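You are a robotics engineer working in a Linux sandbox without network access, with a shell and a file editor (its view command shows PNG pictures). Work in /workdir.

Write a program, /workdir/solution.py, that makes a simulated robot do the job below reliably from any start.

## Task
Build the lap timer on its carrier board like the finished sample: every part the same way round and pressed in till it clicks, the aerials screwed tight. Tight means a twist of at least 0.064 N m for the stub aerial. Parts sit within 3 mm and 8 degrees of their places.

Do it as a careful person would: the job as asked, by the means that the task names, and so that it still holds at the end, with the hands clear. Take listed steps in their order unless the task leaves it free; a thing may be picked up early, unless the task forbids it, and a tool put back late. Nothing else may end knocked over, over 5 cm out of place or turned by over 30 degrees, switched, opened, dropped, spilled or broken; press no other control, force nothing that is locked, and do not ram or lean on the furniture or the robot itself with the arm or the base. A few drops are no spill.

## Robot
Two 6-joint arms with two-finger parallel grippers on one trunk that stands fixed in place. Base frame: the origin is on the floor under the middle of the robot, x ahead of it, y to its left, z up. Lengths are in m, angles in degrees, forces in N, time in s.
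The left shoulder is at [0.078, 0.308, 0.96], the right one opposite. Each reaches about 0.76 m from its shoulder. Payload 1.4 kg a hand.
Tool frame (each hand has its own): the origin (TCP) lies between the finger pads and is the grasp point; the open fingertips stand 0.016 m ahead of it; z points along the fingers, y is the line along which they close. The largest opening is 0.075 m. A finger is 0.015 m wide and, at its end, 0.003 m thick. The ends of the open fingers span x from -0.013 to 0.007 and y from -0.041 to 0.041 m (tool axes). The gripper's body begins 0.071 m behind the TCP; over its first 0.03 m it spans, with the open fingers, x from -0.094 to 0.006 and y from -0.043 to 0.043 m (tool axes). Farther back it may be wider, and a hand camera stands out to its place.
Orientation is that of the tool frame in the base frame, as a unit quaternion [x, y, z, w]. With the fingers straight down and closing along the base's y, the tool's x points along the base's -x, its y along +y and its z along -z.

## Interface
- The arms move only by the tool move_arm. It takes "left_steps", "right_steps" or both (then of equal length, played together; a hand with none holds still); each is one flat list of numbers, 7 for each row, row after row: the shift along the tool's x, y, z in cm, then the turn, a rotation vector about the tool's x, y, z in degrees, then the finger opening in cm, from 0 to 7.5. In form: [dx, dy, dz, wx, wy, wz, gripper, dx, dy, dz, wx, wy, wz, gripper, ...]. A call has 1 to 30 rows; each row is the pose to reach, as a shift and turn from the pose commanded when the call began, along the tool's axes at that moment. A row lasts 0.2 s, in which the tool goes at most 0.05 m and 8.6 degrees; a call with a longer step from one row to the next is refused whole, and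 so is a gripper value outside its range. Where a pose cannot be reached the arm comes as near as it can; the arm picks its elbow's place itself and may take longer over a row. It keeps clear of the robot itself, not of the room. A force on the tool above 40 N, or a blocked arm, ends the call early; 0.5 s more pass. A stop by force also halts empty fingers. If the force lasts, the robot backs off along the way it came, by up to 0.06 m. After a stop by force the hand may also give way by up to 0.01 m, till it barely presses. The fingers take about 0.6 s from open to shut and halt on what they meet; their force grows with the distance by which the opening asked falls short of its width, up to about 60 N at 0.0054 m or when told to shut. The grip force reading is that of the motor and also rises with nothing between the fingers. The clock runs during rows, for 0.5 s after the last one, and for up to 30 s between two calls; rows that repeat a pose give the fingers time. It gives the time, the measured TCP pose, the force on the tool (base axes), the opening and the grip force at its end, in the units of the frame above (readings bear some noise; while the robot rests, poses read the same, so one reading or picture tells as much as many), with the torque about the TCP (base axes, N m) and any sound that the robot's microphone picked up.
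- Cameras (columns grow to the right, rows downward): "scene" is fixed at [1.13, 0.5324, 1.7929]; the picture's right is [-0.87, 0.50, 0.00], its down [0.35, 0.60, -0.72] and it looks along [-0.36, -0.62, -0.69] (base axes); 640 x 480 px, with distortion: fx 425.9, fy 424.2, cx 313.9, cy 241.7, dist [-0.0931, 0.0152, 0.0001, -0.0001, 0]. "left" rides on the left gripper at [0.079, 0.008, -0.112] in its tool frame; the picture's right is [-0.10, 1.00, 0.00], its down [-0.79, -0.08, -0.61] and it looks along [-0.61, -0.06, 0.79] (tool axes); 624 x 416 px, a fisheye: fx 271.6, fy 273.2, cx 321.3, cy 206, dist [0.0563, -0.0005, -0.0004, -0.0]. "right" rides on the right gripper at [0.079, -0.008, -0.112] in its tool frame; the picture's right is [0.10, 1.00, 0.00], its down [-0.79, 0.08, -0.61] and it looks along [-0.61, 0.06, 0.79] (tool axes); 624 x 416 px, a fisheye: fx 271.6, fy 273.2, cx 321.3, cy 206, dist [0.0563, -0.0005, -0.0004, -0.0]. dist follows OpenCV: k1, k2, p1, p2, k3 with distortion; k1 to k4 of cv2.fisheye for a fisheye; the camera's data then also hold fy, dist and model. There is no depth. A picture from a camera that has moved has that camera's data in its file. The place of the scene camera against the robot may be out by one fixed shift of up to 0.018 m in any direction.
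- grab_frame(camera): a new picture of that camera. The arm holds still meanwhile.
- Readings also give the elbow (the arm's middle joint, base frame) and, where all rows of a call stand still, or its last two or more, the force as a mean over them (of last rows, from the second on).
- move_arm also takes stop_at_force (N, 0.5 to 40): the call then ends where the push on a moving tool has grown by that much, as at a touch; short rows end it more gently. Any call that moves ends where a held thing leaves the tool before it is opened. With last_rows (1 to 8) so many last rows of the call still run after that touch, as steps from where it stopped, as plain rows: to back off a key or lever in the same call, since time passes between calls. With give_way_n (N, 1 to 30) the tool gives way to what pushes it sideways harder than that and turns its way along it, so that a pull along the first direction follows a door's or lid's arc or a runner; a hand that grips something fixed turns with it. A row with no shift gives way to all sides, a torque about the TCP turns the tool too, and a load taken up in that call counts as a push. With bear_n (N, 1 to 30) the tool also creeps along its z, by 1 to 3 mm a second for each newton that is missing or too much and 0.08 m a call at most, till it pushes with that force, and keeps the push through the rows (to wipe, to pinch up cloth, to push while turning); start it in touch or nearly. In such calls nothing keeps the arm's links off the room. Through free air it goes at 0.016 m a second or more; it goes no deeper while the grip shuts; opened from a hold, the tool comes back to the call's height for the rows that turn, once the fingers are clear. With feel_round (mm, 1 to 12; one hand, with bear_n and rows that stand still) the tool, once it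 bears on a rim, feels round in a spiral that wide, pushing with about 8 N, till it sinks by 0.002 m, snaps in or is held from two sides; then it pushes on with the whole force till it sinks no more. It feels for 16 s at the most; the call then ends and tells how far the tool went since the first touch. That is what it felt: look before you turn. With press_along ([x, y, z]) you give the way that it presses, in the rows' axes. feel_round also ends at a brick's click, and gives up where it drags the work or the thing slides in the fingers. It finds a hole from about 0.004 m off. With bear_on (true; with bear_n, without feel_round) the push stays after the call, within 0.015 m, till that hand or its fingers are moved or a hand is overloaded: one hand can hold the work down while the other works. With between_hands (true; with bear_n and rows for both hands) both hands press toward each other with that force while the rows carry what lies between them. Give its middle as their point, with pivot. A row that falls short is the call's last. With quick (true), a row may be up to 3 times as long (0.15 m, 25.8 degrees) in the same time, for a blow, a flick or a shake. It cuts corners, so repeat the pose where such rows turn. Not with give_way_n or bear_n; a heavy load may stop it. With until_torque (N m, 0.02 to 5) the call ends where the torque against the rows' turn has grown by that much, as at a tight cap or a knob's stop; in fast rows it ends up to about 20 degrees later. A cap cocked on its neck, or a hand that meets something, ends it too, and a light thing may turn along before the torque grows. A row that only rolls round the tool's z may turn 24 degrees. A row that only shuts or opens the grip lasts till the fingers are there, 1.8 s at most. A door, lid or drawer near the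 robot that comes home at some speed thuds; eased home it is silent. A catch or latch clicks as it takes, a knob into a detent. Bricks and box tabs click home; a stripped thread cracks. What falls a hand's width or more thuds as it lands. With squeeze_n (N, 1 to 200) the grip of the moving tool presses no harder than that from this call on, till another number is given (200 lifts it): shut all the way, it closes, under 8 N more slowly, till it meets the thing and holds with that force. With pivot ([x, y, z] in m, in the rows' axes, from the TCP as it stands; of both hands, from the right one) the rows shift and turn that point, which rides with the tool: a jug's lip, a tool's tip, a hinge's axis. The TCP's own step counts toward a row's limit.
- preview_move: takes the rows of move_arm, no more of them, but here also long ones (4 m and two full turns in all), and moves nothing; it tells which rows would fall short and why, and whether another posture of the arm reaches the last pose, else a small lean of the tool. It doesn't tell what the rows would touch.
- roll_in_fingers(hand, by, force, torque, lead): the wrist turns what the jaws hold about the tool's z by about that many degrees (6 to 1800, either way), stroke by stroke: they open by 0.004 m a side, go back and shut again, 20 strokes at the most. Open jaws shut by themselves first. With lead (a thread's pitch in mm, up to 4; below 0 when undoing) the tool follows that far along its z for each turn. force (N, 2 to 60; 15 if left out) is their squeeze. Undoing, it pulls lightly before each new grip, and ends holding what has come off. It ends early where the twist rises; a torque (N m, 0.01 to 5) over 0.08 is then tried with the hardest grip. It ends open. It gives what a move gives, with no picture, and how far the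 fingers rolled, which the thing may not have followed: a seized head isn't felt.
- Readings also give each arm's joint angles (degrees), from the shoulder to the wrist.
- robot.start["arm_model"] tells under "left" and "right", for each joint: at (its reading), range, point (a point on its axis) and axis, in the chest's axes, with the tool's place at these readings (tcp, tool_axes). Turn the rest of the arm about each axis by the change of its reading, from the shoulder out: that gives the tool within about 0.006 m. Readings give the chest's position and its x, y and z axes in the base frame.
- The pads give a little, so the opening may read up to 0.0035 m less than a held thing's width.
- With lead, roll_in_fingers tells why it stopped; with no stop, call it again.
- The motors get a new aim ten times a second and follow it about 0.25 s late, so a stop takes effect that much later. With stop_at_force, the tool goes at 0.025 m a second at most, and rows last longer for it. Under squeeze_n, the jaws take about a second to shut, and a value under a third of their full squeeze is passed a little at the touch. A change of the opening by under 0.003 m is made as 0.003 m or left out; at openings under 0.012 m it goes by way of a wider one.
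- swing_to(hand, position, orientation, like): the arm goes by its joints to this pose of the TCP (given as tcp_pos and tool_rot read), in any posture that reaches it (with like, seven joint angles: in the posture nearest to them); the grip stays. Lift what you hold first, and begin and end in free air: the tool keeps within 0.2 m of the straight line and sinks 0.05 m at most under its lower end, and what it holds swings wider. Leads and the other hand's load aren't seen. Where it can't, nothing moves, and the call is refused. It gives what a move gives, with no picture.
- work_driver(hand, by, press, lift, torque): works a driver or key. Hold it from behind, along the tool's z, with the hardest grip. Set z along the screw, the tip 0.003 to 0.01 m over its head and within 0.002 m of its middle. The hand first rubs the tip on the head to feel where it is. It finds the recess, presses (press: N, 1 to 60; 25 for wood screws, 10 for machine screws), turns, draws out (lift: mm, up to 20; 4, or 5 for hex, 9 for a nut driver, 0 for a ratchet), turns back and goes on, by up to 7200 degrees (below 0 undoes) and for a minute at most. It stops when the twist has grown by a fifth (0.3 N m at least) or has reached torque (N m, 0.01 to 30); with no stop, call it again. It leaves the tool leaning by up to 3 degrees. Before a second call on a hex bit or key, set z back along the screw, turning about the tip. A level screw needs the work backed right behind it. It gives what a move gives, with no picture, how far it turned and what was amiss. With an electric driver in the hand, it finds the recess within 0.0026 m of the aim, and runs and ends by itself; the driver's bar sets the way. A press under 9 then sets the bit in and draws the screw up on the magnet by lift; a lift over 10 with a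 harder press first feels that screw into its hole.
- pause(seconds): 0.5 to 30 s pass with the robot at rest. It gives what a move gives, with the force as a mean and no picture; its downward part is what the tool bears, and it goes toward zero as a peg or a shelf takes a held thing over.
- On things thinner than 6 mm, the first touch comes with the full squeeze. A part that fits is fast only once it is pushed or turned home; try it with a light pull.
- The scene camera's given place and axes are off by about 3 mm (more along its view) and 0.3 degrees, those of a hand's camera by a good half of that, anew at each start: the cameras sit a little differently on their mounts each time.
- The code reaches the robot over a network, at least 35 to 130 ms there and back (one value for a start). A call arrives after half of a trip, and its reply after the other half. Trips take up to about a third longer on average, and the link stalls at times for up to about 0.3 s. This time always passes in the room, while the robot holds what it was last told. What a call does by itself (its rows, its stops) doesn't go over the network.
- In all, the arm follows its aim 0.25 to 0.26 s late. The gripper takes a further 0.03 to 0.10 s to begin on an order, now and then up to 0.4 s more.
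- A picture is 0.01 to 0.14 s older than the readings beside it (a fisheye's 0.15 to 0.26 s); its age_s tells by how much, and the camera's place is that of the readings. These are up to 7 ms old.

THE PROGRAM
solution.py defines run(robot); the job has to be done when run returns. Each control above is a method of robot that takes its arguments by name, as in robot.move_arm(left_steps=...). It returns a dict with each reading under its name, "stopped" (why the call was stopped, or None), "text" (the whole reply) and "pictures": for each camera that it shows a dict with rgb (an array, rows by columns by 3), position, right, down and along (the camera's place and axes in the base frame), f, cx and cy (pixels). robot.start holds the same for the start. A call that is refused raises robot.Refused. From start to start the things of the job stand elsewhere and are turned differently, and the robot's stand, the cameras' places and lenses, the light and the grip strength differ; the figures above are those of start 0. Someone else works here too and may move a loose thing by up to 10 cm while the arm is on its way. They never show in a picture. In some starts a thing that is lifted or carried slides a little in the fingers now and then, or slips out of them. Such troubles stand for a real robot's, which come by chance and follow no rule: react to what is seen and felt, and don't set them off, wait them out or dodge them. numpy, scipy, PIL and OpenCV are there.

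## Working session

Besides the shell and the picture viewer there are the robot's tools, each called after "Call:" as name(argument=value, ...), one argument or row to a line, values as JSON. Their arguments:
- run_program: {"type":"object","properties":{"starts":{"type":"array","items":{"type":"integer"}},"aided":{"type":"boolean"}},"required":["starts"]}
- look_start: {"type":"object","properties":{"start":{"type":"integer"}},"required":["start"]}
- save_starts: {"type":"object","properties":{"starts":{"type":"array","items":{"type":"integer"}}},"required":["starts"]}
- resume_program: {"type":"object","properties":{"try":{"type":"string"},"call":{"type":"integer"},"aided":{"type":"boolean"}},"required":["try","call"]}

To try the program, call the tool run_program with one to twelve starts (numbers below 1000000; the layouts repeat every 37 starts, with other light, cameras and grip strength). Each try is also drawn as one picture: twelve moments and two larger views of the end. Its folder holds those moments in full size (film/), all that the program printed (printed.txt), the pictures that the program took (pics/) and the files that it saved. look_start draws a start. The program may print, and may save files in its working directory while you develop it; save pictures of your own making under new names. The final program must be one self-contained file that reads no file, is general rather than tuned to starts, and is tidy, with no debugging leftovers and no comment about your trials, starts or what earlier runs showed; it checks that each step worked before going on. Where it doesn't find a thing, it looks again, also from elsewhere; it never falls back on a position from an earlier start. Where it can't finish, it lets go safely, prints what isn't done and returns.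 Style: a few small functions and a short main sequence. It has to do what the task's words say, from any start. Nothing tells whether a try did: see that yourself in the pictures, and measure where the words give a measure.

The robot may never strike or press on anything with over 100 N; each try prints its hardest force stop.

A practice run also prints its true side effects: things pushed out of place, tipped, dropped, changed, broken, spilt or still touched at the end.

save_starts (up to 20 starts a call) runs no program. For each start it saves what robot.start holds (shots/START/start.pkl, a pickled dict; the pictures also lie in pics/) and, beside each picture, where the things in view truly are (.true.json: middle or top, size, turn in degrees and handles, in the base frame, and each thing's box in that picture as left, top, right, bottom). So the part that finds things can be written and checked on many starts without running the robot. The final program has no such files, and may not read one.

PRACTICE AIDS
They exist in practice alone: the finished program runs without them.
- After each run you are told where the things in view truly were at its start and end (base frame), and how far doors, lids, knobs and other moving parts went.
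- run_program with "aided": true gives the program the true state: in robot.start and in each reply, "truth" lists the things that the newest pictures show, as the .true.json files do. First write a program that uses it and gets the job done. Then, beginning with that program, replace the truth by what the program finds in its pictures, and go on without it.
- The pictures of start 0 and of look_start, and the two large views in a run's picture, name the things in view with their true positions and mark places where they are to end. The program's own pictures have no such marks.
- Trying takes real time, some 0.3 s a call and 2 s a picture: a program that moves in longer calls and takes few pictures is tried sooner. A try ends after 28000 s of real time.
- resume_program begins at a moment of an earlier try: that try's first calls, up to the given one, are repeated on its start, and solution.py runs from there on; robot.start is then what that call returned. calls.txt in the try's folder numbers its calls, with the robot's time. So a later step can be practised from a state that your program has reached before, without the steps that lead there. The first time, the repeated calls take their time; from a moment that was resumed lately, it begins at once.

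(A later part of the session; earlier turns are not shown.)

```bash
cd /workdir; cat src/f_plan.py src/g_bench.py
```

```text
# ---------------------------------------------------------------- planning how to take and put a part

PLAY = 9       # how much wider than a part the jaws open
REGRASP = 7    # the cost of setting a part down and taking it anew
BLOCKED = 30   # the cost of having to clear another part away
AWKWARD = 30   # the cost of dragging a part to a better place first


@dataclass
class Grasp:
    """The hand's pose in a part's frame, the part's width between the jaws and what speaks against it; or arrays."""
    pose: np.ndarray
    width: np.ndarray
    cost: np.ndarray


@cache
def grasps(kind):
    ways = []
    for depth, cost in ((1.2, 12), (2.5, 2), (4, 1.25), (6.5, .8)):
        pads = at(z=depth - FINGER[0, 0])
        for spin in range(0, 360 // kind.symmetry, 15 if kind.round else 90):
            ways += [(turn('z', spin) @ pointing((0, 0, hold), 0, angle) @ pads, kind.size[1 - spin // 90 % 2], cost)
                     for hold in kind.holds for angle in range(-180, 180, 5)]
        for spin in range(0, 360 // kind.symmetry, 15) if kind.symmetry > 1 else ():  # by its ends, where it lies flat
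            ways += [(at(z=kind.size[2] / 2) @ turn('z', spin) @ turn('x', way) @ pads, kind.size[2], cost + 3)
                     for way in (90, -90)]
    poses, widths, costs = map(np.array, zip(*ways))
    if kind is BUZZER:  # its square plug shows only from the side
        costs = costs + 8 * (poses[:, 2, 0] + .3).clip(0)
    return Grasp(poses, widths, costs)


def fingertips(hands):
    """Poses of the shut hand in these attitudes that put its lowest edge at the origin."""
    return hands @ at(np.clip(40 * hands[..., 2, 0], -5, 6), 0, -FINGER[0, 0])


def hand_points(hands, width):
    """Points on hands that open and shut round this width, lowered by a margin that grows toward the wrist."""
    shut = hull_points(width)
    points = np.r_[hull_points(width + PLAY), shut[shut[:, 2] > 0]].astype(F32)
    placed = points @ np.swapaxes(hands[:, :3, :3], 1, 2).astype(F32) + origin(hands)[:, None].astype(F32)
    placed[..., 2] -= np.interp(-points[:, 2], [-13, 40, 95], [.3, 2, 5])
    return placed


class Terrain:
    """What is in a hand's way: fixed things forbid a pose, loose ones and a narrow miss make it dearer."""

    def __init__(self, fixed, loose):
        self.heights = height_map([solid for part in loose for solid in part.solids], fixed)
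        self.layers = np.dstack([grow(fixed, 2)] + [grow(self.heights, margin) for margin in (2, 4, 7, 11)])

    def cost(self, hands, width):
        points = hand_points(hands, width)
        depths = (height_at(self.layers, points) - points[..., 2:]).max(1)
        return np.where(depths[:, 0] > 3, np.inf, (depths / 1.5).clip(0, [2, 1, 1, 1, 1]) @ [10, BLOCKED, 4, 1.5, .5])

    def free_spots(self, radius, reserved):
        """The roomiest level spot near the front in each stretch of the bench."""
        heights = self.heights
        uneven = (grow(heights, 1) + grow(-heights, 1) > .5) | (heights < BENCH - 1) | (heights > 3) | reserved
        room = cv2.distanceTransform(np.uint8(~uneven), cv2.DIST_L2, 5) - radius
        x, y = np.indices(MAP_SIZE) + MAP_START[:, None, None]
        merit = np.where((room > 4) & (x < 30) & ((x < -75) | (abs(y) > 115)), room.clip(0, 22) - x / 8, -np.inf)
        spots = []
        for middle in range(-420, 300, 85):
            stretch = np.s_[:, middle - 35 - MAP_START[1]:middle + 35 - MAP_START[1]]
            best = np.unravel_index(merit[stretch].argmax(), merit[stretch].shape)
            if merit[stretch][best] > -np.inf:
                spots.append([array[stretch][best] for array in (x, y, heights)])
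        return spots


class Planner:
    """Finds the cheapest way for a part to its seat, by way of free spots on the bench if need be.

    Without a seat the way ends on any free spot.
    """

    def __init__(self, bench, kind, seat, without, reserved=False):
        self.bench, self.kind, self.seat, self.reserved = bench, kind, seat, reserved
        self.arms, self.grasps = bench.rig.arms, grasps(kind)
        self.twins = turn('z', np.arange(kind.symmetry) * 360 / kind.symmetry)
        fixed, loose = bench.ground, [part for part in bench.loose if part not in without]
        self.terrain = Terrain(fixed, loose)
        self.direct = np.full((len(self.arms), len(self.grasps.cost)), np.inf)
        if seat is not None:
            seated = moved(seat, kind.solids)
            own_bay = grow(height_map(seated), 6) > -100
            self.at_seat = Terrain(np.where(own_bay, F32(corners(seated)[:, 2].min() + kind.floor), fixed), loose)
            self.direct = np.array([self.fitting(arm, self.grasps).min(0) for arm in self.arms])

    def costs(self, arm, poses, grasp, terrain, lean=.65):
        """What holding the part costs, by its pose, by its turns that look alike and by the grasp."""
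        twins = poses[:, None] @ self.twins
        upward = np.einsum('pti,gij->jptg', twins[..., 2, :3].astype(F32), grasp.pose[:, :3, :3].astype(F32))
        place = np.array(np.nonzero((abs(upward[1]) < lean) & (upward[2] < -.1) & (upward[0] < .7)))
        hands = twins[place[0], place[1]] @ grasp.pose[place[2]]
        slack = arm.slack(hands)
        place, hands, slack = place[:, slack > 1], hands[slack > 1], slack[slack > 1]
        pitched, leant = hands[:, 2, 0] ** 2, hands[:, 2, 1] ** 2
        cost = 3 * pitched + 20 * (pitched - .6).clip(0) + 12 * leant + 4 * (1 - slack / 14).clip(0) ** 2
        cost += 8 * (1 - slack / 6).clip(0) ** 2
        cost += (-arm.side * hands[:, 1, 3] - 130).clip(0) / 15  # far across the body an arm's errors are little known
        for width in np.unique(grasp.width):
            these = np.flatnonzero(grasp.width[place[2]] == width)
            for chunk in np.array_split(these, len(these) // 3000 + 1):
                cost[chunk] += terrain.cost(hands[chunk], width)
        for failed in self.bench.failures:
            cost += 5 * np.exp(-(((hands - failed)[:, :3] / [.6, .6, .6, 25]) ** 2).sum((1, 2)))
        table = np.full(upward.shape[1:], np.inf, F32)
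        table[tuple(place)] = cost
        return table

    def seating(self, arm, grasp):
        """What each grasp costs at the seat. Jaws round a module's ends would land on its sockets."""
        by_the_ends = abs(grasp.pose[:, :3, 1]) @ [self.kind.symmetry == 1, 0, 1] > .5
        return self.costs(arm, self.seat[None], grasp, self.at_seat)[0] + np.where(by_the_ends, np.inf, 0)

    def swings(self, arm, grasp):
        """The same for a hand that turns the part clockwise on its seat by 0, 15, 30 ... degrees."""
        costs = self.seating(arm, grasp)
        return np.maximum.accumulate([np.roll(costs, turns, 0) for turns in range(10 if self.kind is AERIAL else 1)])

    def fitting(self, arm, grasp):
        """What fitting costs, by the part's turn and the grasp. An aerial's thread must be started at once."""
        return self.swings(arm, grasp)[2 * (self.kind is AERIAL)]

    @cached_property
    def stages(self):
        """The poses in which the part may be set down, what the way on from each costs, and that for each grasp."""
        kind, poses, risks = self.kind, [], []
        for spot in self.terrain.free_spots(max(kind.size) / 2 + 4, self.reserved):
            for rest in rests(kind):
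                if not (kind is CELL and rest[2, 2] > .5):
                    yaws = range(0, 360 // (kind.symmetry if abs(rest[2, 2]) > .5 else 1), 30)
                    poses += [at(*spot) @ turn('z', yaw) @ rest for yaw in yaws]
                    risks += [0 if np.allclose(rest, rests(kind)[0]) or kind is FUSE else 5] * len(yaws)
        poses = np.array(poses).reshape(-1, 4, 4)
        holding = np.array([self.costs(arm, poses, self.grasps, self.terrain, .1).min(1) for arm in self.arms])
        onward, by_grasp = np.add(risks, REGRASP), self.direct
        for _ in range(3):
            if self.seat is not None:
                best = np.minimum(self.direct, by_grasp) + self.grasps.cost
                onward = np.add(risks, REGRASP) + (holding + best[:, None]).min((0, 2))
            by_grasp = (holding + onward[:, None]).min(1, initial=np.inf)
        return poses, onward, by_grasp

    def first_step(self, part):
        """The arm that takes the part, its grasp with the cost of the whole way, and whether it is to be fitted so."""
        in_its_bay = self.seat is not None and norm((origin(part.pose) - origin(self.seat))[:2]) < 8
        terrain = self.at_seat if in_its_bay else self.terrain
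        taking = np.array([self.costs(arm, part.pose[None], self.grasps, terrain)[0] for arm in self.arms])
        sure_of_tilt = self.kind.round or self.bench.lies_level(part)
        totals, fits = taking + self.grasps.cost + np.where(sure_of_tilt, self.direct[:, None], np.inf), True
        if totals.min() >= self.direct.min() + REGRASP + 4:
            staged = taking + self.grasps.cost + self.stages[2][:, None]
            totals, fits = (staged, False) if staged.min() < totals.min() else (totals, True)
        arm, twin, index = np.unravel_index(totals.argmin(), totals.shape)
        return self.arms[arm], Grasp(self.twins[twin] @ self.grasps.pose[index], self.grasps.width[index], totals.min()), fits

    def best_seat(self, arm, pose, width):
        """The turn on its seat that suits a part in this grasp best, or None if the grasp is of no use there."""
        costs = self.fitting(arm, Grasp(pose[None], np.array([width]), 0))[:, 0]
        return self.twins[costs.argmin()] if costs.min() < self.direct.min() + 25 else None

    def best_swing(self):
        """The arm and the grasp with which a part on its seat is best worked at, and the turn of a stroke."""
        costs = np.stack([self.swings(arm, self.grasps) for arm in self.arms], -1).T + self.grasps.cost[:, None, None]
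        costs = costs + 40 / (np.arange(costs.shape[-1]) + .01)
        if costs.min() == np.inf:
            raise Trouble('the %s cannot be reached on its seat' % self.kind.name)
        arm, index, twin, steps = np.unravel_index(costs.argmin(), costs.shape)
        return self.arms[arm], Grasp(self.twins[twin] @ self.grasps.pose[index], self.grasps.width[index], 0), 15 * steps

    def best_way(self, part):
        """The open way along which a part is best dragged, and what it costs to go on from its end."""
        heights, rise = self.terrain.heights, self.terrain.heights - F32(corners(part.solids)[:, 2].min())
        rough = blur(np.where(heights < BENCH - 1, F32(30), np.maximum(rise - 1, -rise / 8).clip(0, 8)), min(part.kind.size) / 3)
        ways = np.concatenate([turn('z', np.arange(0, 360, 10))[:, :3, 0] * length for length in (20, 40, 65, 90)])
        bumps = height_at(rough, part.middle + np.linspace(ways / 4, ways, 8))
        costs = 20 * (bumps.max(0) + bumps[-1]) + norm(ways, axis=1) / 8
        likely = [i for i in np.argsort(costs)[:30] if costs[i] < costs.min() + 50]
        poses = at(*ways[likely].T) @ part.pose
        taking = np.array([self.costs(arm, poses, self.grasps, self.terrain).min(1) for arm in self.arms])
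        onward = (taking + self.grasps.cost + np.minimum(self.direct, self.stages[2])[:, None]).min((0, 2)).clip(0, 100)
        off_middle = abs(origin(inv(self.bench.rig.base) @ poses)[:, 0] - 450)
        best = np.argmin(costs[likely] + onward + off_middle / 8)
        return ways[likely[best]], onward[best]

    def best_drag(self, part, way):
        """The arm and the shut hand's place on a part's top with which it is dragged along a way."""
        top = np.r_[part.middle[:2], corners(part.solids)[:, 2].max()]
        hands = fingertips(pointing((0, 0, 0), *(a.ravel() for a in np.mgrid[0:360:20, 0:56:8])))
        tips = Grasp(hands, np.zeros(len(hands)), 0)
        places = at(*np.linspace(top, top + way, 5).T)
        costs = np.array([self.costs(arm, places, tips, self.terrain)[:, 0].sum(0) for arm in self.arms])
        if costs.min() == np.inf:
            raise Trouble('the %s cannot be reached where it lies' % self.kind.name)
        arm, index = np.unravel_index(costs.argmin(), costs.shape)
        return self.arms[arm], Grasp(inv(part.pose) @ at(*top) @ hands[index], -PLAY, 0)

    def best_stage(self, arm, pose, width):
        """Where a part is best set down from a grasp, or None."""
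        poses, onward, _ = self.stages
        costs = self.costs(arm, poses, Grasp(pose[None], np.array([width]), 0), self.terrain, .25)[..., 0]
        costs = costs + np.minimum(onward, 200)[:, None]
        if costs.min(initial=np.inf) < np.inf:
            stage, twin = np.unravel_index(costs.argmin(), costs.shape)
            return poses[stage] @ self.twins[twin]
# ---------------------------------------------------------------- keeping track of the bench

RIGHT_STATIONS = ((-10, -170), (-90, -90), (-90, -230), (-90, -370), (-70, -510))
LEFT_STATIONS = ((-110, 30), (-90, 160), (-80, 280), (10, 230))
ALL_STATIONS = [(x, y) for x in (-110, 10) for y in range(-545, 380, 115)]
ANGLES = (((0, 20, -20), -10), ((40, 25), 10), ((-40, -25), 10), ((0, 20, -20), 30))  # yaws and least pitch of a look


class Bench:
    """What the robot knows of the loose parts, the fitted ones and all that stands about."""

    def __init__(self, rig):
        self.rig, self.loose, self.fitted = rig, [], []
        self.mat, self.tray, self.carrier = MAT, TRAY, np.eye(4)  # fitted parts' poses are given on the carrier
        self.failures = []  # hand poses with which a step went wrong
        self.drags = []  # the kinds of part that have been dragged
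        self.missed = []  # parts that were not where they seemed to be
        self.furniture = self.ground = height_map([TABLE, LEDGE, *FIXTURES])

    def board(self):
        return CARRIER + [solid for part in self.fitted for solid in part.solids]

    def update(self):
        """Renews the heights of what is fixed and of the room that a travelling hand must keep."""
        self.ground = height_map(self.mat + self.tray + moved(self.carrier, self.board()), self.furniture)
        heights = height_map([solid for part in self.loose for solid in part.solids], self.ground)
        self.rig.skyline = cv2.dilate(heights.clip(22), np.ones((51, 51))) + 20

    def seats_left(self, kind):
        return len(kind.seats) - sum(part.kind is kind for part in self.fitted)

    def loose_of(self, kind):
        return [part for part in self.loose if part.kind is kind]

    def on_carrier(self, part):
        return (abs(put(inv(self.carrier), part.middle))[:2] < [73, 113]).all()

    def failures_at(self, part):
        return sum(norm(origin(hand) - part.middle) < 35 for hand in self.failures)

    def lies_level(self, part):
        return support(self.ground, part)[1] < .5 and (part.kind.symmetry > 1 or part.pose[2, 2] > .5)

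    def look(self, arm, held=()):
        """A picture, placed by the carrier where that is near. Follows the carrier if it has slid."""
        view = arm.look()
        read, others = view.camera, [(part.kind.solids, inv(self.carrier) @ part.pose) for part in held]
        distance = norm((origin(view.tool) - origin(self.carrier))[:2] / [1.3, 1])
        for reaches in ((16,), (45, 12))[:int(distance < 180) + int(distance < 110)]:
            view.camera = inv(self.carrier) @ read
            view.information = register(view, self.board(), others, reaches)
            if view.information is not None:
                x, y, _, _, _, yaw = gap(np.eye(4), read @ inv(view.camera))
                slid = gap(self.carrier, at(x, y) @ turn('z', yaw))
                if distance < 110 and norm(slid * [1, 1, 0, 0, 0, 2]) > 8:
                    self.carrier = at(x, y) @ turn('z', yaw)
                view.camera = self.carrier @ view.camera
                return view
        view.camera = read
        return view

    def look_at(self, arm, point, distance, angle=0):
        self.rig.use(arm)
        arm.opening = 75
        arm.travel(arm.viewpoint(point, distance, *ANGLES[angle % len(ANGLES)]))
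        return self.look(arm)

    def scan(self, view, centre, radius, sought=None):
        """Renews the loose parts round a point from a picture. Gives those that it shows."""
        self.update()
        found = Scan(self, view).parts([kind for kind in KINDS if self.seats_left(kind)], centre, radius, sought)
        least = (0, .5, .7) if radius > 60 else (0, 0, 0)  # a wide look's quality, by how often it has misled here
        found = [new for new in found if view.shows(new.solids) and not new.count_in(self.fitted)
                 and new.quality > least[min(new.count_in(self.missed), 2)]]
        self.loose = found + [old for old in self.loose if all(norm(old.middle - new.middle) > 13 for new in found)
                              and not (norm((old.middle - centre)[:2]) < radius - 12 and view.shows(old.solids))]
        self.update()
        return found

    def survey(self, arm):
        """Looks over the arm's half of the bench."""
        points = [np.array([x, y, 0.]) for x, y in (LEFT_STATIONS if arm.side > 0 else RIGHT_STATIONS)]
        views = [self.look_at(arm, point, 250) for point in points]
        for view in views:
            if view.information is None:
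                view.information = register(view, SAMPLE, doubt=10)
            if view.information is not None:
                self.rig.learn(arm, view, view.information)
        if arm.side > 0:
            self.tray = placed_as_seen(views[1:], TRAY)
        else:
            self.mat = placed_as_seen(views[1:], MAT)
        for view, point in zip(views, points):
            self.scan(view, point, 125)

    def search(self, kind, angle):
        """Looks all over the bench till a part of this kind turns up; first where one is likeliest."""
        lost = [part.middle[:2] for part in self.missed if part.kind is kind] or [np.array([-100, 250])]
        surplus = [part for part in self.loose if len(self.loose_of(part.kind)) > self.seats_left(part.kind)]
        looks = [(*part.middle[:2], 170, 60) for part in sorted(surplus, key=lambda part: part.quality)]
        looks += [(*point, 240, 125) for point in sorted(ALL_STATIONS, key=lambda point: norm(point - lost[-1]))]
        for x, y, distance, radius in looks:
            point = np.array([x, y, 0.])
            self.scan(self.look_at(self.rig.arm_near(point), point, distance, angle), point, radius, kind)
            if self.loose_of(kind):
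                return
        raise Missing('no loose %s was found' % kind.name)

    def spot(self, part, arm, angle):
        """The part as a close look shows it now. If it has gone, a wider look follows."""
        centre, angle = part.middle, 3 - angle if part.kind is BUZZER else angle
        found = [new for new in self.scan(self.look_at(arm, centre, 170, angle), centre, 60) if new.kind is part.kind]
        if found:
            return min(found, key=lambda new: norm(new.middle - centre))
        self.loose = [other for other in self.loose if other is not part]
        self.scan(self.look_at(arm, centre, 250, angle + 1), centre, 125)
        self.missed.append(part)
        raise Trouble('the %s is not where it was' % part.kind.name)

    def locate(self, view, part, guess, prior, reach):
        """Fits a part to a picture near its last pose. Gives how well it matches, and the pose."""
        near = [(other.kind.solids, other.pose) for other in self.loose
                if other is not part and 13 < norm(other.middle - part.middle) < 70]
        things = [(self.board(), self.carrier), *near]
        scenery = things + [([TABLE, LEDGE, BIN, SCALE, *SAMPLE[:2], *self.mat, *self.tray], np.eye(4))]
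        fits = [(*likeness(view, solids, part.pose, scenery, reach), solids) for solids in (part.kind.solids, *part.kind.guises)]
        _, pose, solids = max(fits, key=lambda fit: fit[0])
        pose, spin = align(view, solids, pose, guess, prior, things)[0], np.eye(4)
        if part.kind is BUZZER:  # only its small plug shows its turn
            spin = max(turn('z', np.arange(-45, 45, 5)), key=lambda spin: likeness(view, solids, pose @ spin, scenery)[0])
            solids, prior = moved(spin, solids), inv(inv(prior) + np.diag([0, 0, 0, 0, 0, 100]))
            pose = align(view, solids, pose, guess, prior, things, (1.3, .9, .9, .9))[0]
        return likeness(view, solids, pose, scenery)[0], pose @ spin

    def refine(self, view, part, reach):
        """Fits a loose part to a picture, as far as the ground leaves it free. Gives how well it matches."""
        height = .7 + support(self.ground, part)[1] * .4
        tilt, axes = .7 if self.lies_level(part) else 5, inv(part.pose) @ at(*part.middle)
        match, part.pose = self.locate(view, part, part.pose, spread(4, 4, height, tilt, tilt, 10, pose=axes), reach)
        return match
```

```bash
cd /workdir; cat src/e_arm.py; cat fake.py | head -60
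```

```text
# ---------------------------------------------------------------- the arms

DOWN = turn('y', 180)
WRIST = np.array([-44, 0, -166.3])
UPPER_ARM, FOREARM, ELBOW_KINK = 264.0, np.hypot(245, 60), np.degrees(np.arctan2(60, 245))
LIMITS = np.array([(-100, 75), (-60, 117), (ELBOW_KINK + 12, 170), (-87.5, 87.5), (3, 177), (-117.5, 117.5)]).T
STIFFNESS = np.array([80, 80, 80, 10, 10, 10]) * 1e3  # N mm per radian
SPARE_REACH = 6  # mm; an arm that is stretched farther starts to swing when it touches something
FRICTION, RUN_UP = .27, 1.0  # how far a joint lags in its direction of motion, and the way that brings this about
LONGEST_PUSH = 300  # how far a command may lie beyond the hand
TRUNK = np.array([(97, 0, -125, 1), (-95, 0, -85, 1), (*WRIST, 1)]), (170, 215, 212)  # points of the hand, least x of each
PARKED = np.array([-50, 5, 100, 70, 90, 0.])

# Unknowns of an arm: six joint offsets, the camera's shift and turn on its mount, three joints' sag, two links' lengths.
ERROR_SPREAD = np.r_[1.2, [2] * 5, 1.2, 1.2, 1.7, [.15] * 3, .4, .7, 2, 4, 4]
USUAL_SAG = np.array([0, 1.8, 7.5])


def forward(side, joints, longer=(0, 0)):
    q = np.moveaxis(joints, -1, 0)
    return (at(60, 300 * side, 960) @ turn('z', -side * q[0]) @ at(20) @ turn('y', q[1]) @ at(z=UPPER_ARM + longer[0])
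            @ turn('y', q[2] - 90 - ELBOW_KINK) @ at(FOREARM + longer[1]) @ turn('y', q[3] - 90 + ELBOW_KINK) @ at(z=-74)
            @ turn('x', side * (q[4] - 90)) @ turn('z', side * q[5]) @ DOWN @ at(*-WRIST))


def inverse(side, pose, longer=(0, 0)):
    """The joints for a pose in the base frame, and how much farther the arm could stretch."""
    upper, fore = UPPER_ARM + longer[0], FOREARM + longer[1]
    x, y, z = np.moveaxis(origin(pose) + pose[..., :3, :3] @ WRIST - [60, 300 * side, 960], -1, 0)
    heading = np.degrees(np.arctan2(y, x))
    hand = turn('z', -heading) @ pose @ DOWN
    pitch = np.arctan2(hand[..., 0, 2], hand[..., 2, 2])
    lean, roll = -np.arcsin(np.clip(hand[..., 1, 2], -1, 1)), np.arctan2(hand[..., 1, 0], hand[..., 1, 1])
    out, up = np.hypot(x, y) - 20 + 74 * np.sin(pitch), z + 74 * np.cos(pitch)
    bend = np.arccos(np.clip((out ** 2 + up ** 2 - upper ** 2 - fore ** 2) / (2 * upper * fore), -1, .996))
    shoulder = np.degrees(np.arctan2(out, up) - np.arctan2(fore * np.sin(bend), upper + fore * np.cos(bend)))
    elbow = np.degrees(bend) + ELBOW_KINK
    joints = np.stack([-side * heading, shoulder, elbow, np.degrees(pitch) - shoulder - elbow + 180,
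                       90 + side * np.degrees(lean), side * np.degrees(roll)], -1)
    return joints, upper + fore - np.hypot(out, up)


def misreading(joints, errors):
    """By how much the joints truly stand off their readings."""
    upper, fore, hand = np.moveaxis(np.radians(np.cumsum(joints[..., 1:4], -1)), -1, 0)
    wrist_load = .1 * np.sin(hand)
    elbow_load = wrist_load + .454 * np.sin(fore - np.radians(ELBOW_KINK))
    loads = np.stack([elbow_load + .792 * np.sin(upper), elbow_load, wrist_load], -1)
    offsets = errors[:6] + np.zeros_like(joints)
    offsets[..., 1:4] += (USUAL_SAG + errors[12:15]) * loads
    return offsets


def pointing(point, yaw=0.0, pitch=0.0):
    """A hand pose with level jaws: straight down, leant forward by pitch, then turned by yaw."""
    return at(*point) @ turn('z', yaw) @ turn('y', -np.asarray(pitch)) @ DOWN


def hull_points(opening):
    """Points all over the hand's surface and its camera."""
    points = [(x, y, z) for x, z in ((95, -96), (97, -130), (60, -96), (35, -85), (8, -71), (20, -150), (-50, -150))
              for y in (-24, -12, 0, 12, 24)]
    depths = np.r_[16, 13, 9, 4, -4, -13, -25, -38, -48, -71]
    for side in (1, -1):
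        rings = finger_rings(opening, side).reshape(len(FINGER), -1)
        rings = np.stack([np.interp(-depths, -FINGER[:, 0], column) for column in rings.T], 1).reshape(-1, 4, 3)
        points += [*rings.reshape(-1, 3), *(rings[:, 1] + rings[:, 2]) / 2, *(rings[:2, 0] + rings[:2, 3]) / 2]
    return np.array(points, float)


class Arm:
    """One arm with its camera. It is moved by true poses; what it is told makes up for its known errors."""

    def __init__(self, rig, name, side):
        self.rig, self.name, self.side = rig, name, side
        self.lens = Lens(rig.robot.start['pictures'][name])
        self.errors = np.zeros(len(ERROR_SPREAD))
        self.tcp_sightings = []
        self.opening = 75.0
        self.load = np.zeros((0, 3))
        self.note(rig.robot.start)
        self.aim, self.lag, self.stopped = self.joints, np.zeros(6), None

    def note(self, reply):
        axes = Rotation.from_quat(reply[self.name + '_tool_rot']).as_matrix()
        self.joints = inverse(self.side, frame(axes, np.multiply(reply[self.name + '_tcp_pos'], 1e3)))[0]
        self.width = reply[self.name + '_grip_width'] * 1e3
        self.rig.heard += str(reply.get('heard') or '')
        self.rig.time = reply['time']

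    def mount(self, errors):
        nominal = at(78.9, 7.7 * self.side, -112.3) @ turn('z', 90 + 5.6 * self.side) @ turn('x', -37.75)
        return nominal @ step(errors[6:12])

    def pose_at(self, joints):
        return self.rig.base @ forward(self.side, joints + misreading(joints, self.errors), self.errors[15:])

    @property
    def pose(self):
        return self.pose_at(self.joints)

    def solve(self, pose):
        """The joints to tell for a pose, or for the nearest one within reach."""
        joints = inverse(self.side, inv(self.rig.base) @ pose, self.errors[15:])[0]
        return np.clip(joints - misreading(joints - misreading(joints, self.errors), self.errors), *LIMITS)

    def slack(self, poses):
        """How far poses are from the arm's limits, in degrees, with 2 mm of reach counted as one."""
        poses = inv(self.rig.base) @ poses
        joints, stretch = inverse(self.side, poses, self.errors[15:])
        joints = joints - misreading(joints, self.errors)
        room = np.minimum(stretch - SPARE_REACH, (poses[..., 0, :] @ TRUNK[0].T - TRUNK[1]).min(-1))
        return np.minimum(np.minimum(joints - LIMITS[0], LIMITS[1] - joints).min(-1), room / 2)

    def rows(self, start, path, stride, swing=8.0):
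        """Spaces rows along a path of joints, by at most so many mm and degrees."""
        path = np.vstack([start, path])
        path = np.linspace(path[:-1], path[1:], 6, axis=1).reshape(-1, 6)
        poses = forward(self.side, path)
        steps = gap(poses[:-1], poses[1:])
        effort = np.r_[0, np.cumsum(np.maximum(norm(steps[:, :3], axis=1) / stride, norm(steps[:, 3:], axis=1) / swing))]
        marks = np.linspace(0, effort[-1], int(effort[-1]) + 2)[1:]
        return np.stack([np.interp(marks, effort, column) for column in path.T], 1)

    def send(self, rows, **options):
        """Plays rows of joints."""
        for chunk in np.array_split(rows, (len(rows) + 29) // 30):
            steps = gap(forward(self.side, self.aim), forward(self.side, chunk))
            steps = np.c_[steps[:, :3] / 10, steps[:, 3:], np.full(len(chunk), self.opening / 10)]
            reply = self.rig.robot.move_arm(**{self.name + '_steps': steps.ravel().tolist()}, **options)
            self.note(reply)
            self.aim, self.stopped = chunk[-1], reply['stopped']
            if self.stopped or any('out of reach' in key for key in reply):
                return self.rig.renew(self)

    def renew(self):
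        """Commands the arm's aim outright; all other moves are steps from the last command."""
        for _ in range(3):
            pose = forward(self.side, self.aim)
            try:
                reply = self.rig.robot.swing_to(
                    hand=self.name, position=(origin(pose) / 1e3).tolist(), like=np.insert(self.aim, 2, 0).tolist(),
                    orientation=Rotation.from_matrix(pose[:3, :3]).as_quat().tolist())
            except self.rig.robot.Refused:
                return
            self.note(reply)
            if not reply['stopped']:
                return
            self.aim = self.joints

    def play(self, path, stride=40.0, swing=8.0, rest=1, **options):
        rows = self.rows(self.aim, path, stride, swing)
        self.send(np.vstack([rows, *[rows[-1]] * rest]), **options)

    def sweep(self, commands, counts):
        """Goes through the commands in so many rows each. An arm that strains counts as blocked where a call ends."""
        ends = np.vstack([self.aim, commands])
        self.send(np.vstack([np.linspace(a, b, max(count, len(self.rows(a, b, 45))) + 1)[1:]
                             for a, b, count in zip(ends, ends[1:], counts)]))

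    def line(self, start, end):
        change = gap(start, end)
        shares = np.linspace(0, 1, 13)[1:]
        return self.solve(np.array([start @ step(change * share) for share in shares]))

    def follow(self, path, **options):
        """Plays a path of joints, each told ahead by as much as its friction keeps it back."""
        self.play(np.clip(path + FRICTION * np.tanh(3 * np.gradient(path, axis=0)), *LIMITS), **options)

    def go(self, *poses, **options):
        """Moves through the poses in straight lines."""
        poses = [self.pose_at(self.aim), *poses]
        self.play(np.vstack([self.line(a, b) for a, b in zip(poses, poses[1:])]), **options)

    def lower(self, pose, height, touching=False):
        """Comes straight down to a pose, and learns by how much the joints lag there. Gives the shift that is left.

        A run-up makes every joint arrive from a known side, so that its friction acts alike each time.
        """
        path = self.solve(at(z=np.linspace(height, 0, 5)) @ pose)
        way = np.sign(path[-1] - path[0] + .1)
        path = np.clip(path + self.lag + way * FRICTION, *LIMITS)
        run_up = np.clip(path[0] - way * (RUN_UP - way * (path[-1] - path[0])).clip(0), *LIMITS)
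        self.send(np.vstack([self.rows(self.aim, path[0], 15), run_up, run_up, self.rows(run_up, path, 7), path[-1]]))
        miss = origin(pose) - origin(self.pose)
        if not touching and np.abs(miss).max() < 5:
            self.lag = self.lag + self.solve(pose) - self.joints
            self.lag /= max(np.abs(self.lag).max() / 1.5, 1)
        return miss

    def hover(self, pose):
        """Travels to a pose in free air and comes down to it as it will come down to the work below."""
        for last_try in (False, True):
            self.travel(at(z=12) @ pose, rest=0)
            self.lag = np.zeros(6)
            if np.abs(self.lower(pose, 12)).max() < 7 or last_try:
                return
            self.rig.renew(self)

    def lift(self, height, stride=15):
        self.go(at(z=height) @ self.pose, stride=stride)

    def raised(self, poses):
        """The poses, lifted till the hand and its load clear all that stands on the bench."""
        points = np.r_[hull_points(self.width), self.load] @ np.swapaxes(poses[:, :3, :3], 1, 2) + origin(poses)[:, None]
        need = (height_at(self.rig.skyline, points) - points[..., 2]).max(1)
        return at(z=maximum_filter1d(need, 5).clip(0)) @ poses

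    def rise(self, stride=20):
        self.go(*self.raised(self.pose[None]), stride=stride, rest=0)

    def travel(self, pose, rest=1):
        """Goes up, across by the joints and down to a pose."""
        for _ in range(3):
            start, goal = self.pose_at(self.aim), self.solve(pose)
            across = self.raised(self.pose_at(np.linspace(self.aim, goal, 25)))
            up = self.rows(self.aim, self.line(start, across[0]), 30)
            over = self.rows(up[-1], self.solve(across), 42)
            down = self.rows(over[-1], self.line(across[-1], pose), 22)
            self.send(np.vstack([up, over, over[-1], down, *[down[-1]] * rest]))
            if self.stopped or np.abs(self.aim - goal).max() < 4:
                break
        if self.stopped:
            raise Trouble('the %s arm was stopped on its way' % self.name)

    def park(self):
        if np.abs(self.aim - PARKED).max() > 3:
            self.travel(self.pose_at(PARKED), rest=0)

    def grip(self, opening, **options):
        self.opening = opening
        self.play(self.aim, **options)

    def pushing(self, pose, point, force):
        """The command with which the soft joints, held in a pose, push on a point with a force."""
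        joints = self.solve(pose)
        changes = self.pose_at(joints + np.eye(6) * 1e-3) @ inv(self.pose_at(joints))
        torques = (changes[:, :3] @ np.r_[point, 1] - point) @ force / np.radians(1e-3)
        commands = np.clip(joints + np.degrees(torques / STIFFNESS) * np.linspace(0, 1, 60)[:, None], *LIMITS)
        ahead = norm(origin(forward(self.side, commands)) - origin(forward(self.side, joints)), axis=1)
        return commands[ahead < LONGEST_PUSH][-1]

    def look(self):
        reply = self.rig.robot.grab_frame(camera=self.name)
        picture = reply['pictures'][self.name]
        self.rig.heard += str(reply.get('heard') or '')
        left, _, right = np.linalg.svd(np.stack([picture['right'], picture['down'], picture['along']], 1))
        camera = frame(left @ right, np.multiply(picture['position'], 1e3))
        self.joints = inverse(self.side, camera @ inv(self.mount(np.zeros(12))))[0]
        mount = self.mount(self.errors)
        return View(picture['rgb'], self.lens, self.pose @ mount, mount, self.width, self.joints)

    def viewpoint(self, point, distance, yaws=(0, 20, -20), steepest=-10):
        """An easy pose from which the point shows well clear of the fingers."""
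        shoulder = put(self.rig.base, [60, 300 * self.side, 960])
        heading = np.degrees(np.arctan2(*(point - shoulder)[1::-1]))
        pitch, yaw = (a.ravel() for a in np.meshgrid(np.arange(steepest, 56, 4), yaws))
        mount = self.mount(self.errors)
        poses = pointing(point, heading + yaw, pitch) @ at(*-put(mount @ turn('x', 19), [0, 0, distance]))
        return self.raised(poses[[np.argmin(pitch + np.abs(yaw) / 5 + 9 * np.maximum(8 - self.slack(poses), 0))]])[0]


def locate_carrier(picture):
    """The base frame in the carrier's, roughly, from the green board and the pink mat in the scene picture."""
    xs, ys = np.arange(200, 900, 2), np.arange(-800, 600, 2)
    ground = np.stack(np.broadcast_arrays(xs[:, None], ys, CARRIER_HEIGHT), -1) / 1e3 - picture['position']
    seen = ground.reshape(-1, 3) @ np.stack([picture['right'], picture['down'], picture['along']], 1)
    matrix = np.array([[picture['f'], 0, picture['cx']], [0, picture['fy'], picture['cy']], [0, 0, 1]])
    pixels = cv2.projectPoints(seen, np.zeros(3), np.zeros(3), matrix, np.array(picture['dist'], float))[0]
    top = cv2.remap(picture['rgb'], pixels.reshape(len(xs), len(ys), 2).astype(F32), None, cv2.INTER_LINEAR) + F32(8)
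    red, green, blue = np.moveaxis(top, -1, 0)

    def count(mask, length, width):
        return cv2.boxFilter(mask.astype(F32), -1, (width // 2, length // 2), normalize=False)

    board, mat = (green > 1.12 * blue) & (green > 1.02 * red), (red > 1.15 * green) & (blue > green)
    score = 2 * count(board, 140, 220) - count(board, 170, 250) + np.roll(count(mat, 126, 280), (36, 144), (0, 1)) / 2
    row, column = np.unravel_index(score.argmax(), score.shape)
    return at(-xs[row], -ys[column], -CARRIER_HEIGHT)


class Rig:
    """Both arms and where the robot stands against the carrier."""

    def __init__(self, robot):
        self.robot, self.time, self.heard = robot, 0.0, ''
        self.base = locate_carrier(robot.start['pictures']['scene'])
        self.arms = Arm(self, 'right', -1), Arm(self, 'left', 1)
        self.sightings = {arm: [] for arm in self.arms}
        self.skyline = np.full(MAP_SIZE, 80, F32)
        self.renew()

    def renew(self, astray=None):
        """At the start and after a stop the commands of both arms are not known. An arm that is astray stays so."""
        if astray:
            astray.aim = np.clip(astray.joints, *LIMITS)
        for arm in self.arms:
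            arm.renew()

    def use(self, arm):
        for other in self.arms:
            if other is not arm:
                other.park()

    def arm_near(self, point):
        return self.arms[int(put(inv(self.base), point)[1] > 0)]

    def learn(self, arm, view, information):
        """Fits the robot's stand and the arms' errors to all the camera poses that the carrier has shown."""
        weights = np.linalg.cholesky(inv(inv(information + np.eye(6) * 1e-4) + inv(spread(.9, .9, .9, .3, .3, .3)))).T
        self.sightings[arm].append((view.joints, inv(view.camera), weights))

        def unpack(x):
            return turn('z', x[2]) @ at(x[0], x[1], -CARRIER_HEIGHT), np.split(x[3:], 2)

        def misses(x):
            (base, both), terms = unpack(x), [x[2:3] / .25]
            for a, errors in zip(self.arms, both):
                terms.append(errors / ERROR_SPREAD)
                if self.sightings[a]:
                    joints, boards, trust = map(np.array, zip(*self.sightings[a]))
                    cameras = base @ forward(a.side, joints + misreading(joints, errors), errors[15:]) @ a.mount(errors)
                    terms.append((trust @ gap(np.eye(4), cameras @ boards)[..., None]).ravel())
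                    terms.append((origin(inv(a.mount(errors))) - np.median(a.tcp_sightings, 0)) / [.15, .3, .8])
            return np.concatenate(terms)

        yaw = gap(np.eye(4), self.base)[5]
        x = np.r_[origin(turn('z', -yaw) @ self.base)[:2], yaw, self.arms[0].errors, self.arms[1].errors]
        x = least_squares(misses, x, method='lm').x
        self.base, (self.arms[0].errors, self.arms[1].errors) = unpack(x)

    def calibrate(self, arm):
        """Looks at the carrier from several sides to learn the arm's errors."""
        self.use(arm)
        for y, distance, yaws, steepest in ((20, 250, [0], 5), (0, 200, [-45, -30], 10), (40, 190, [40, 25], 20),
                                            (30, 185, [0], 42), (50, 220, [-20, 20], -10)):
            arm.travel(arm.viewpoint(np.array([-10, y * arm.side, 0]), distance, np.multiply(yaws, arm.side), steepest))
            view = arm.look()
            arm.tcp_sightings.append(finger_offset(view, arm.mount(np.zeros(12))))
            information = register(view, CARRIER, reaches=(12,) if self.sightings[arm] else (50, 12), doubt=20)
            if information is not None:
                self.learn(arm, view, information)
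        if len(self.sightings[arm]) < 2:
            raise Trouble('the %s hand did not find the carrier board' % arm.name)


"""fake.py START [slip] : runs solution.py on a crude kinematic stand-in, to catch logic errors"""
import sys,os,importlib.util,time
import pl
from dl import *
class Fake:
    class Refused(Exception): pass
    def __init__(s,st,trouble=0):
        s.start=common_dev.start(st);c=-origin(locate_carrier(s.start['pictures']['scene']))[:2];c=np.round(c/50)*50
        s.base=at(*-c,-CARRIER_HEIGHT);s.parts=pl.parts(st,c);s.rng=np.random.default_rng(st);s.t=0;s.trouble=trouble;s.A={};s.seated=set()
        for n,side in(('left',1),('right',-1)):
            p=frame(Rotation.from_quat(s.start[n+'_tool_rot']).as_matrix(),np.multiply(s.start[n+'_tcp_pos'],1e3))
            s.A[n]=dict(side=side,cmd=p,pose=p,w=75,held=None,lens=Lens(s.start['pictures'][n]))
        s.G=height_map([TABLE,*MAT,TRAY[0]]);s.H=height_map(CARRIER,s.G)
    def true(s,a,pose=None):
        q=inverse(a['side'],a['pose'] if pose is None else pose)[0];return s.base@forward(a['side'],q+misreading(q,np.zeros(17)))
    def reply(s,**k):
        r=dict(time=s.t,stopped=None,text='');r.update(k)
        for n,a in s.A.items():
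            r.update({n+'_tcp_pos':(origin(a['pose'])/1e3).round(4).tolist(),n+'_tool_rot':Rotation.from_matrix(a['pose'][:3,:3]).as_quat().round(3).tolist(),n+'_grip_width':a['w']/1e3,n+'_contact_force':[0,0,0],n+'_ft_torque':[0,0,0]})
        return r
    def drop(s,p):
        m=p.middle+np.r_[s.rng.normal(0,6,2),0];R=rests(p.kind);R=R[0] if s.rng.random()<.6 else R[s.rng.integers(len(R))]
        p.pose=at(m[0],m[1],max(BENCH,height_at(s.H,m)))@turn('z',s.rng.uniform(0,360))@R;print('FAKE dropped',p.kind.name,p.middle)
    def move_arm(s,**k):
        n='left' if 'left_steps' in k else 'right';a=s.A[n];rows=np.reshape(k[n+'_steps'],(-1,7));c0=a['cmd'];heard=''
        assert len(rows)<=30
        for r in rows:
            c=c0@step(np.r_[r[:3]*10,r[3:6]]);g=gap(a['cmd'],c)
            if norm(g[:3])>50 or norm(g[3:])>8.6: raise s.Refused('step %s'%g)
            a['cmd']=c;p=a['held'];s.t+=.2
            if p is None: a['pose']=c;continue
            new=s.true(a,c)@a['rel'];seat=min(p.kind.seats,key=lambda t:norm(origin(t)-origin(p.pose)));near=norm((origin(seat)-origin(p.pose))[:2])<8
            if p in s.seated:
                if p.kind is AERIAL and norm(origin(new)-origin(seat))<5: a['pose']=c;p.pose=new
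                continue
            depth=origin(seat)[2]+p.kind.rim-origin(new)[2] if near else height_at(s.G,p.middle)-put(new,corners(p.kind.solids))[:,2].min()
            if depth<=0: a['pose']=c;p.pose=new;a['touch']=False
            elif not a.get('touch'): a['pose']=at(z=depth)@c if depth<8 else a['pose'];p.pose=s.true(a)@a['rel'];a['touch']=True
            if near and depth>(10 if p.kind is AERIAL else 40) and norm((origin(seat)-origin(p.pose))[:2])<8 and s.rng.random()<.12:
                tw=min((seat@turn('z',i*360/p.kind.symmetry) for i in range(p.kind.symmetry)),key=lambda t:norm(gap(t,p.pose)[3:]))
                if norm(gap(tw,p.pose)[3:])<16: a['pose']=inv(s.base)@tw@inv(p.pose)@s.base@a['pose'];p.pose=tw;a['rel']=inv(s.true(a))@tw;s.seated.add(p);heard='snap'
            if s.trouble and depth<-15 and s.rng.random()<s.trouble: s.drop(p);a['held']=None;a['w']=0;return s.reply(stopped='the thing left the hand')
        o=rows[-1,6]*10;s.t+=.5
        if 'until_torque' in k: return s.reply(stopped='torque')
        if o>0:
            a['w']=o
            if a['held'] and a['held'] not in s.seated:
                p=a['held'];h=corners(p.solids)[:,2].min()-height_at(s.G,p.middle)
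                if h>3: s.drop(p)
            a['held']=None
        elif a['w']>0 and a['held'] is None:
            T=s.true(a);a['w']=0
            for p in s.parts:
                line=put(T,[(x,y,z) for y in np.arange(-38,38,.25) for x,z in((0,14),(0,8),(-4,14),(4,14))]);inside=np.any([(line@x.normals.T<=x.offsets).all(1) for x in p.solids],0)
                if inside.any():
                    ys=np.repeat(np.arange(-38,38,.25),4)[inside]
                    if abs(ys.mean())<9:
                        if p not in s.seated: p.pose=T@at(y=-(ys.max()+ys.min())/2)@inv(T)@p.pose
                        a.update(w=np.ptp(ys)-1.2,held=p,rel=inv(T)@p.pose,touch=True);break
        if s.trouble and s.rng.random()<s.trouble and len(rows)>8:
```

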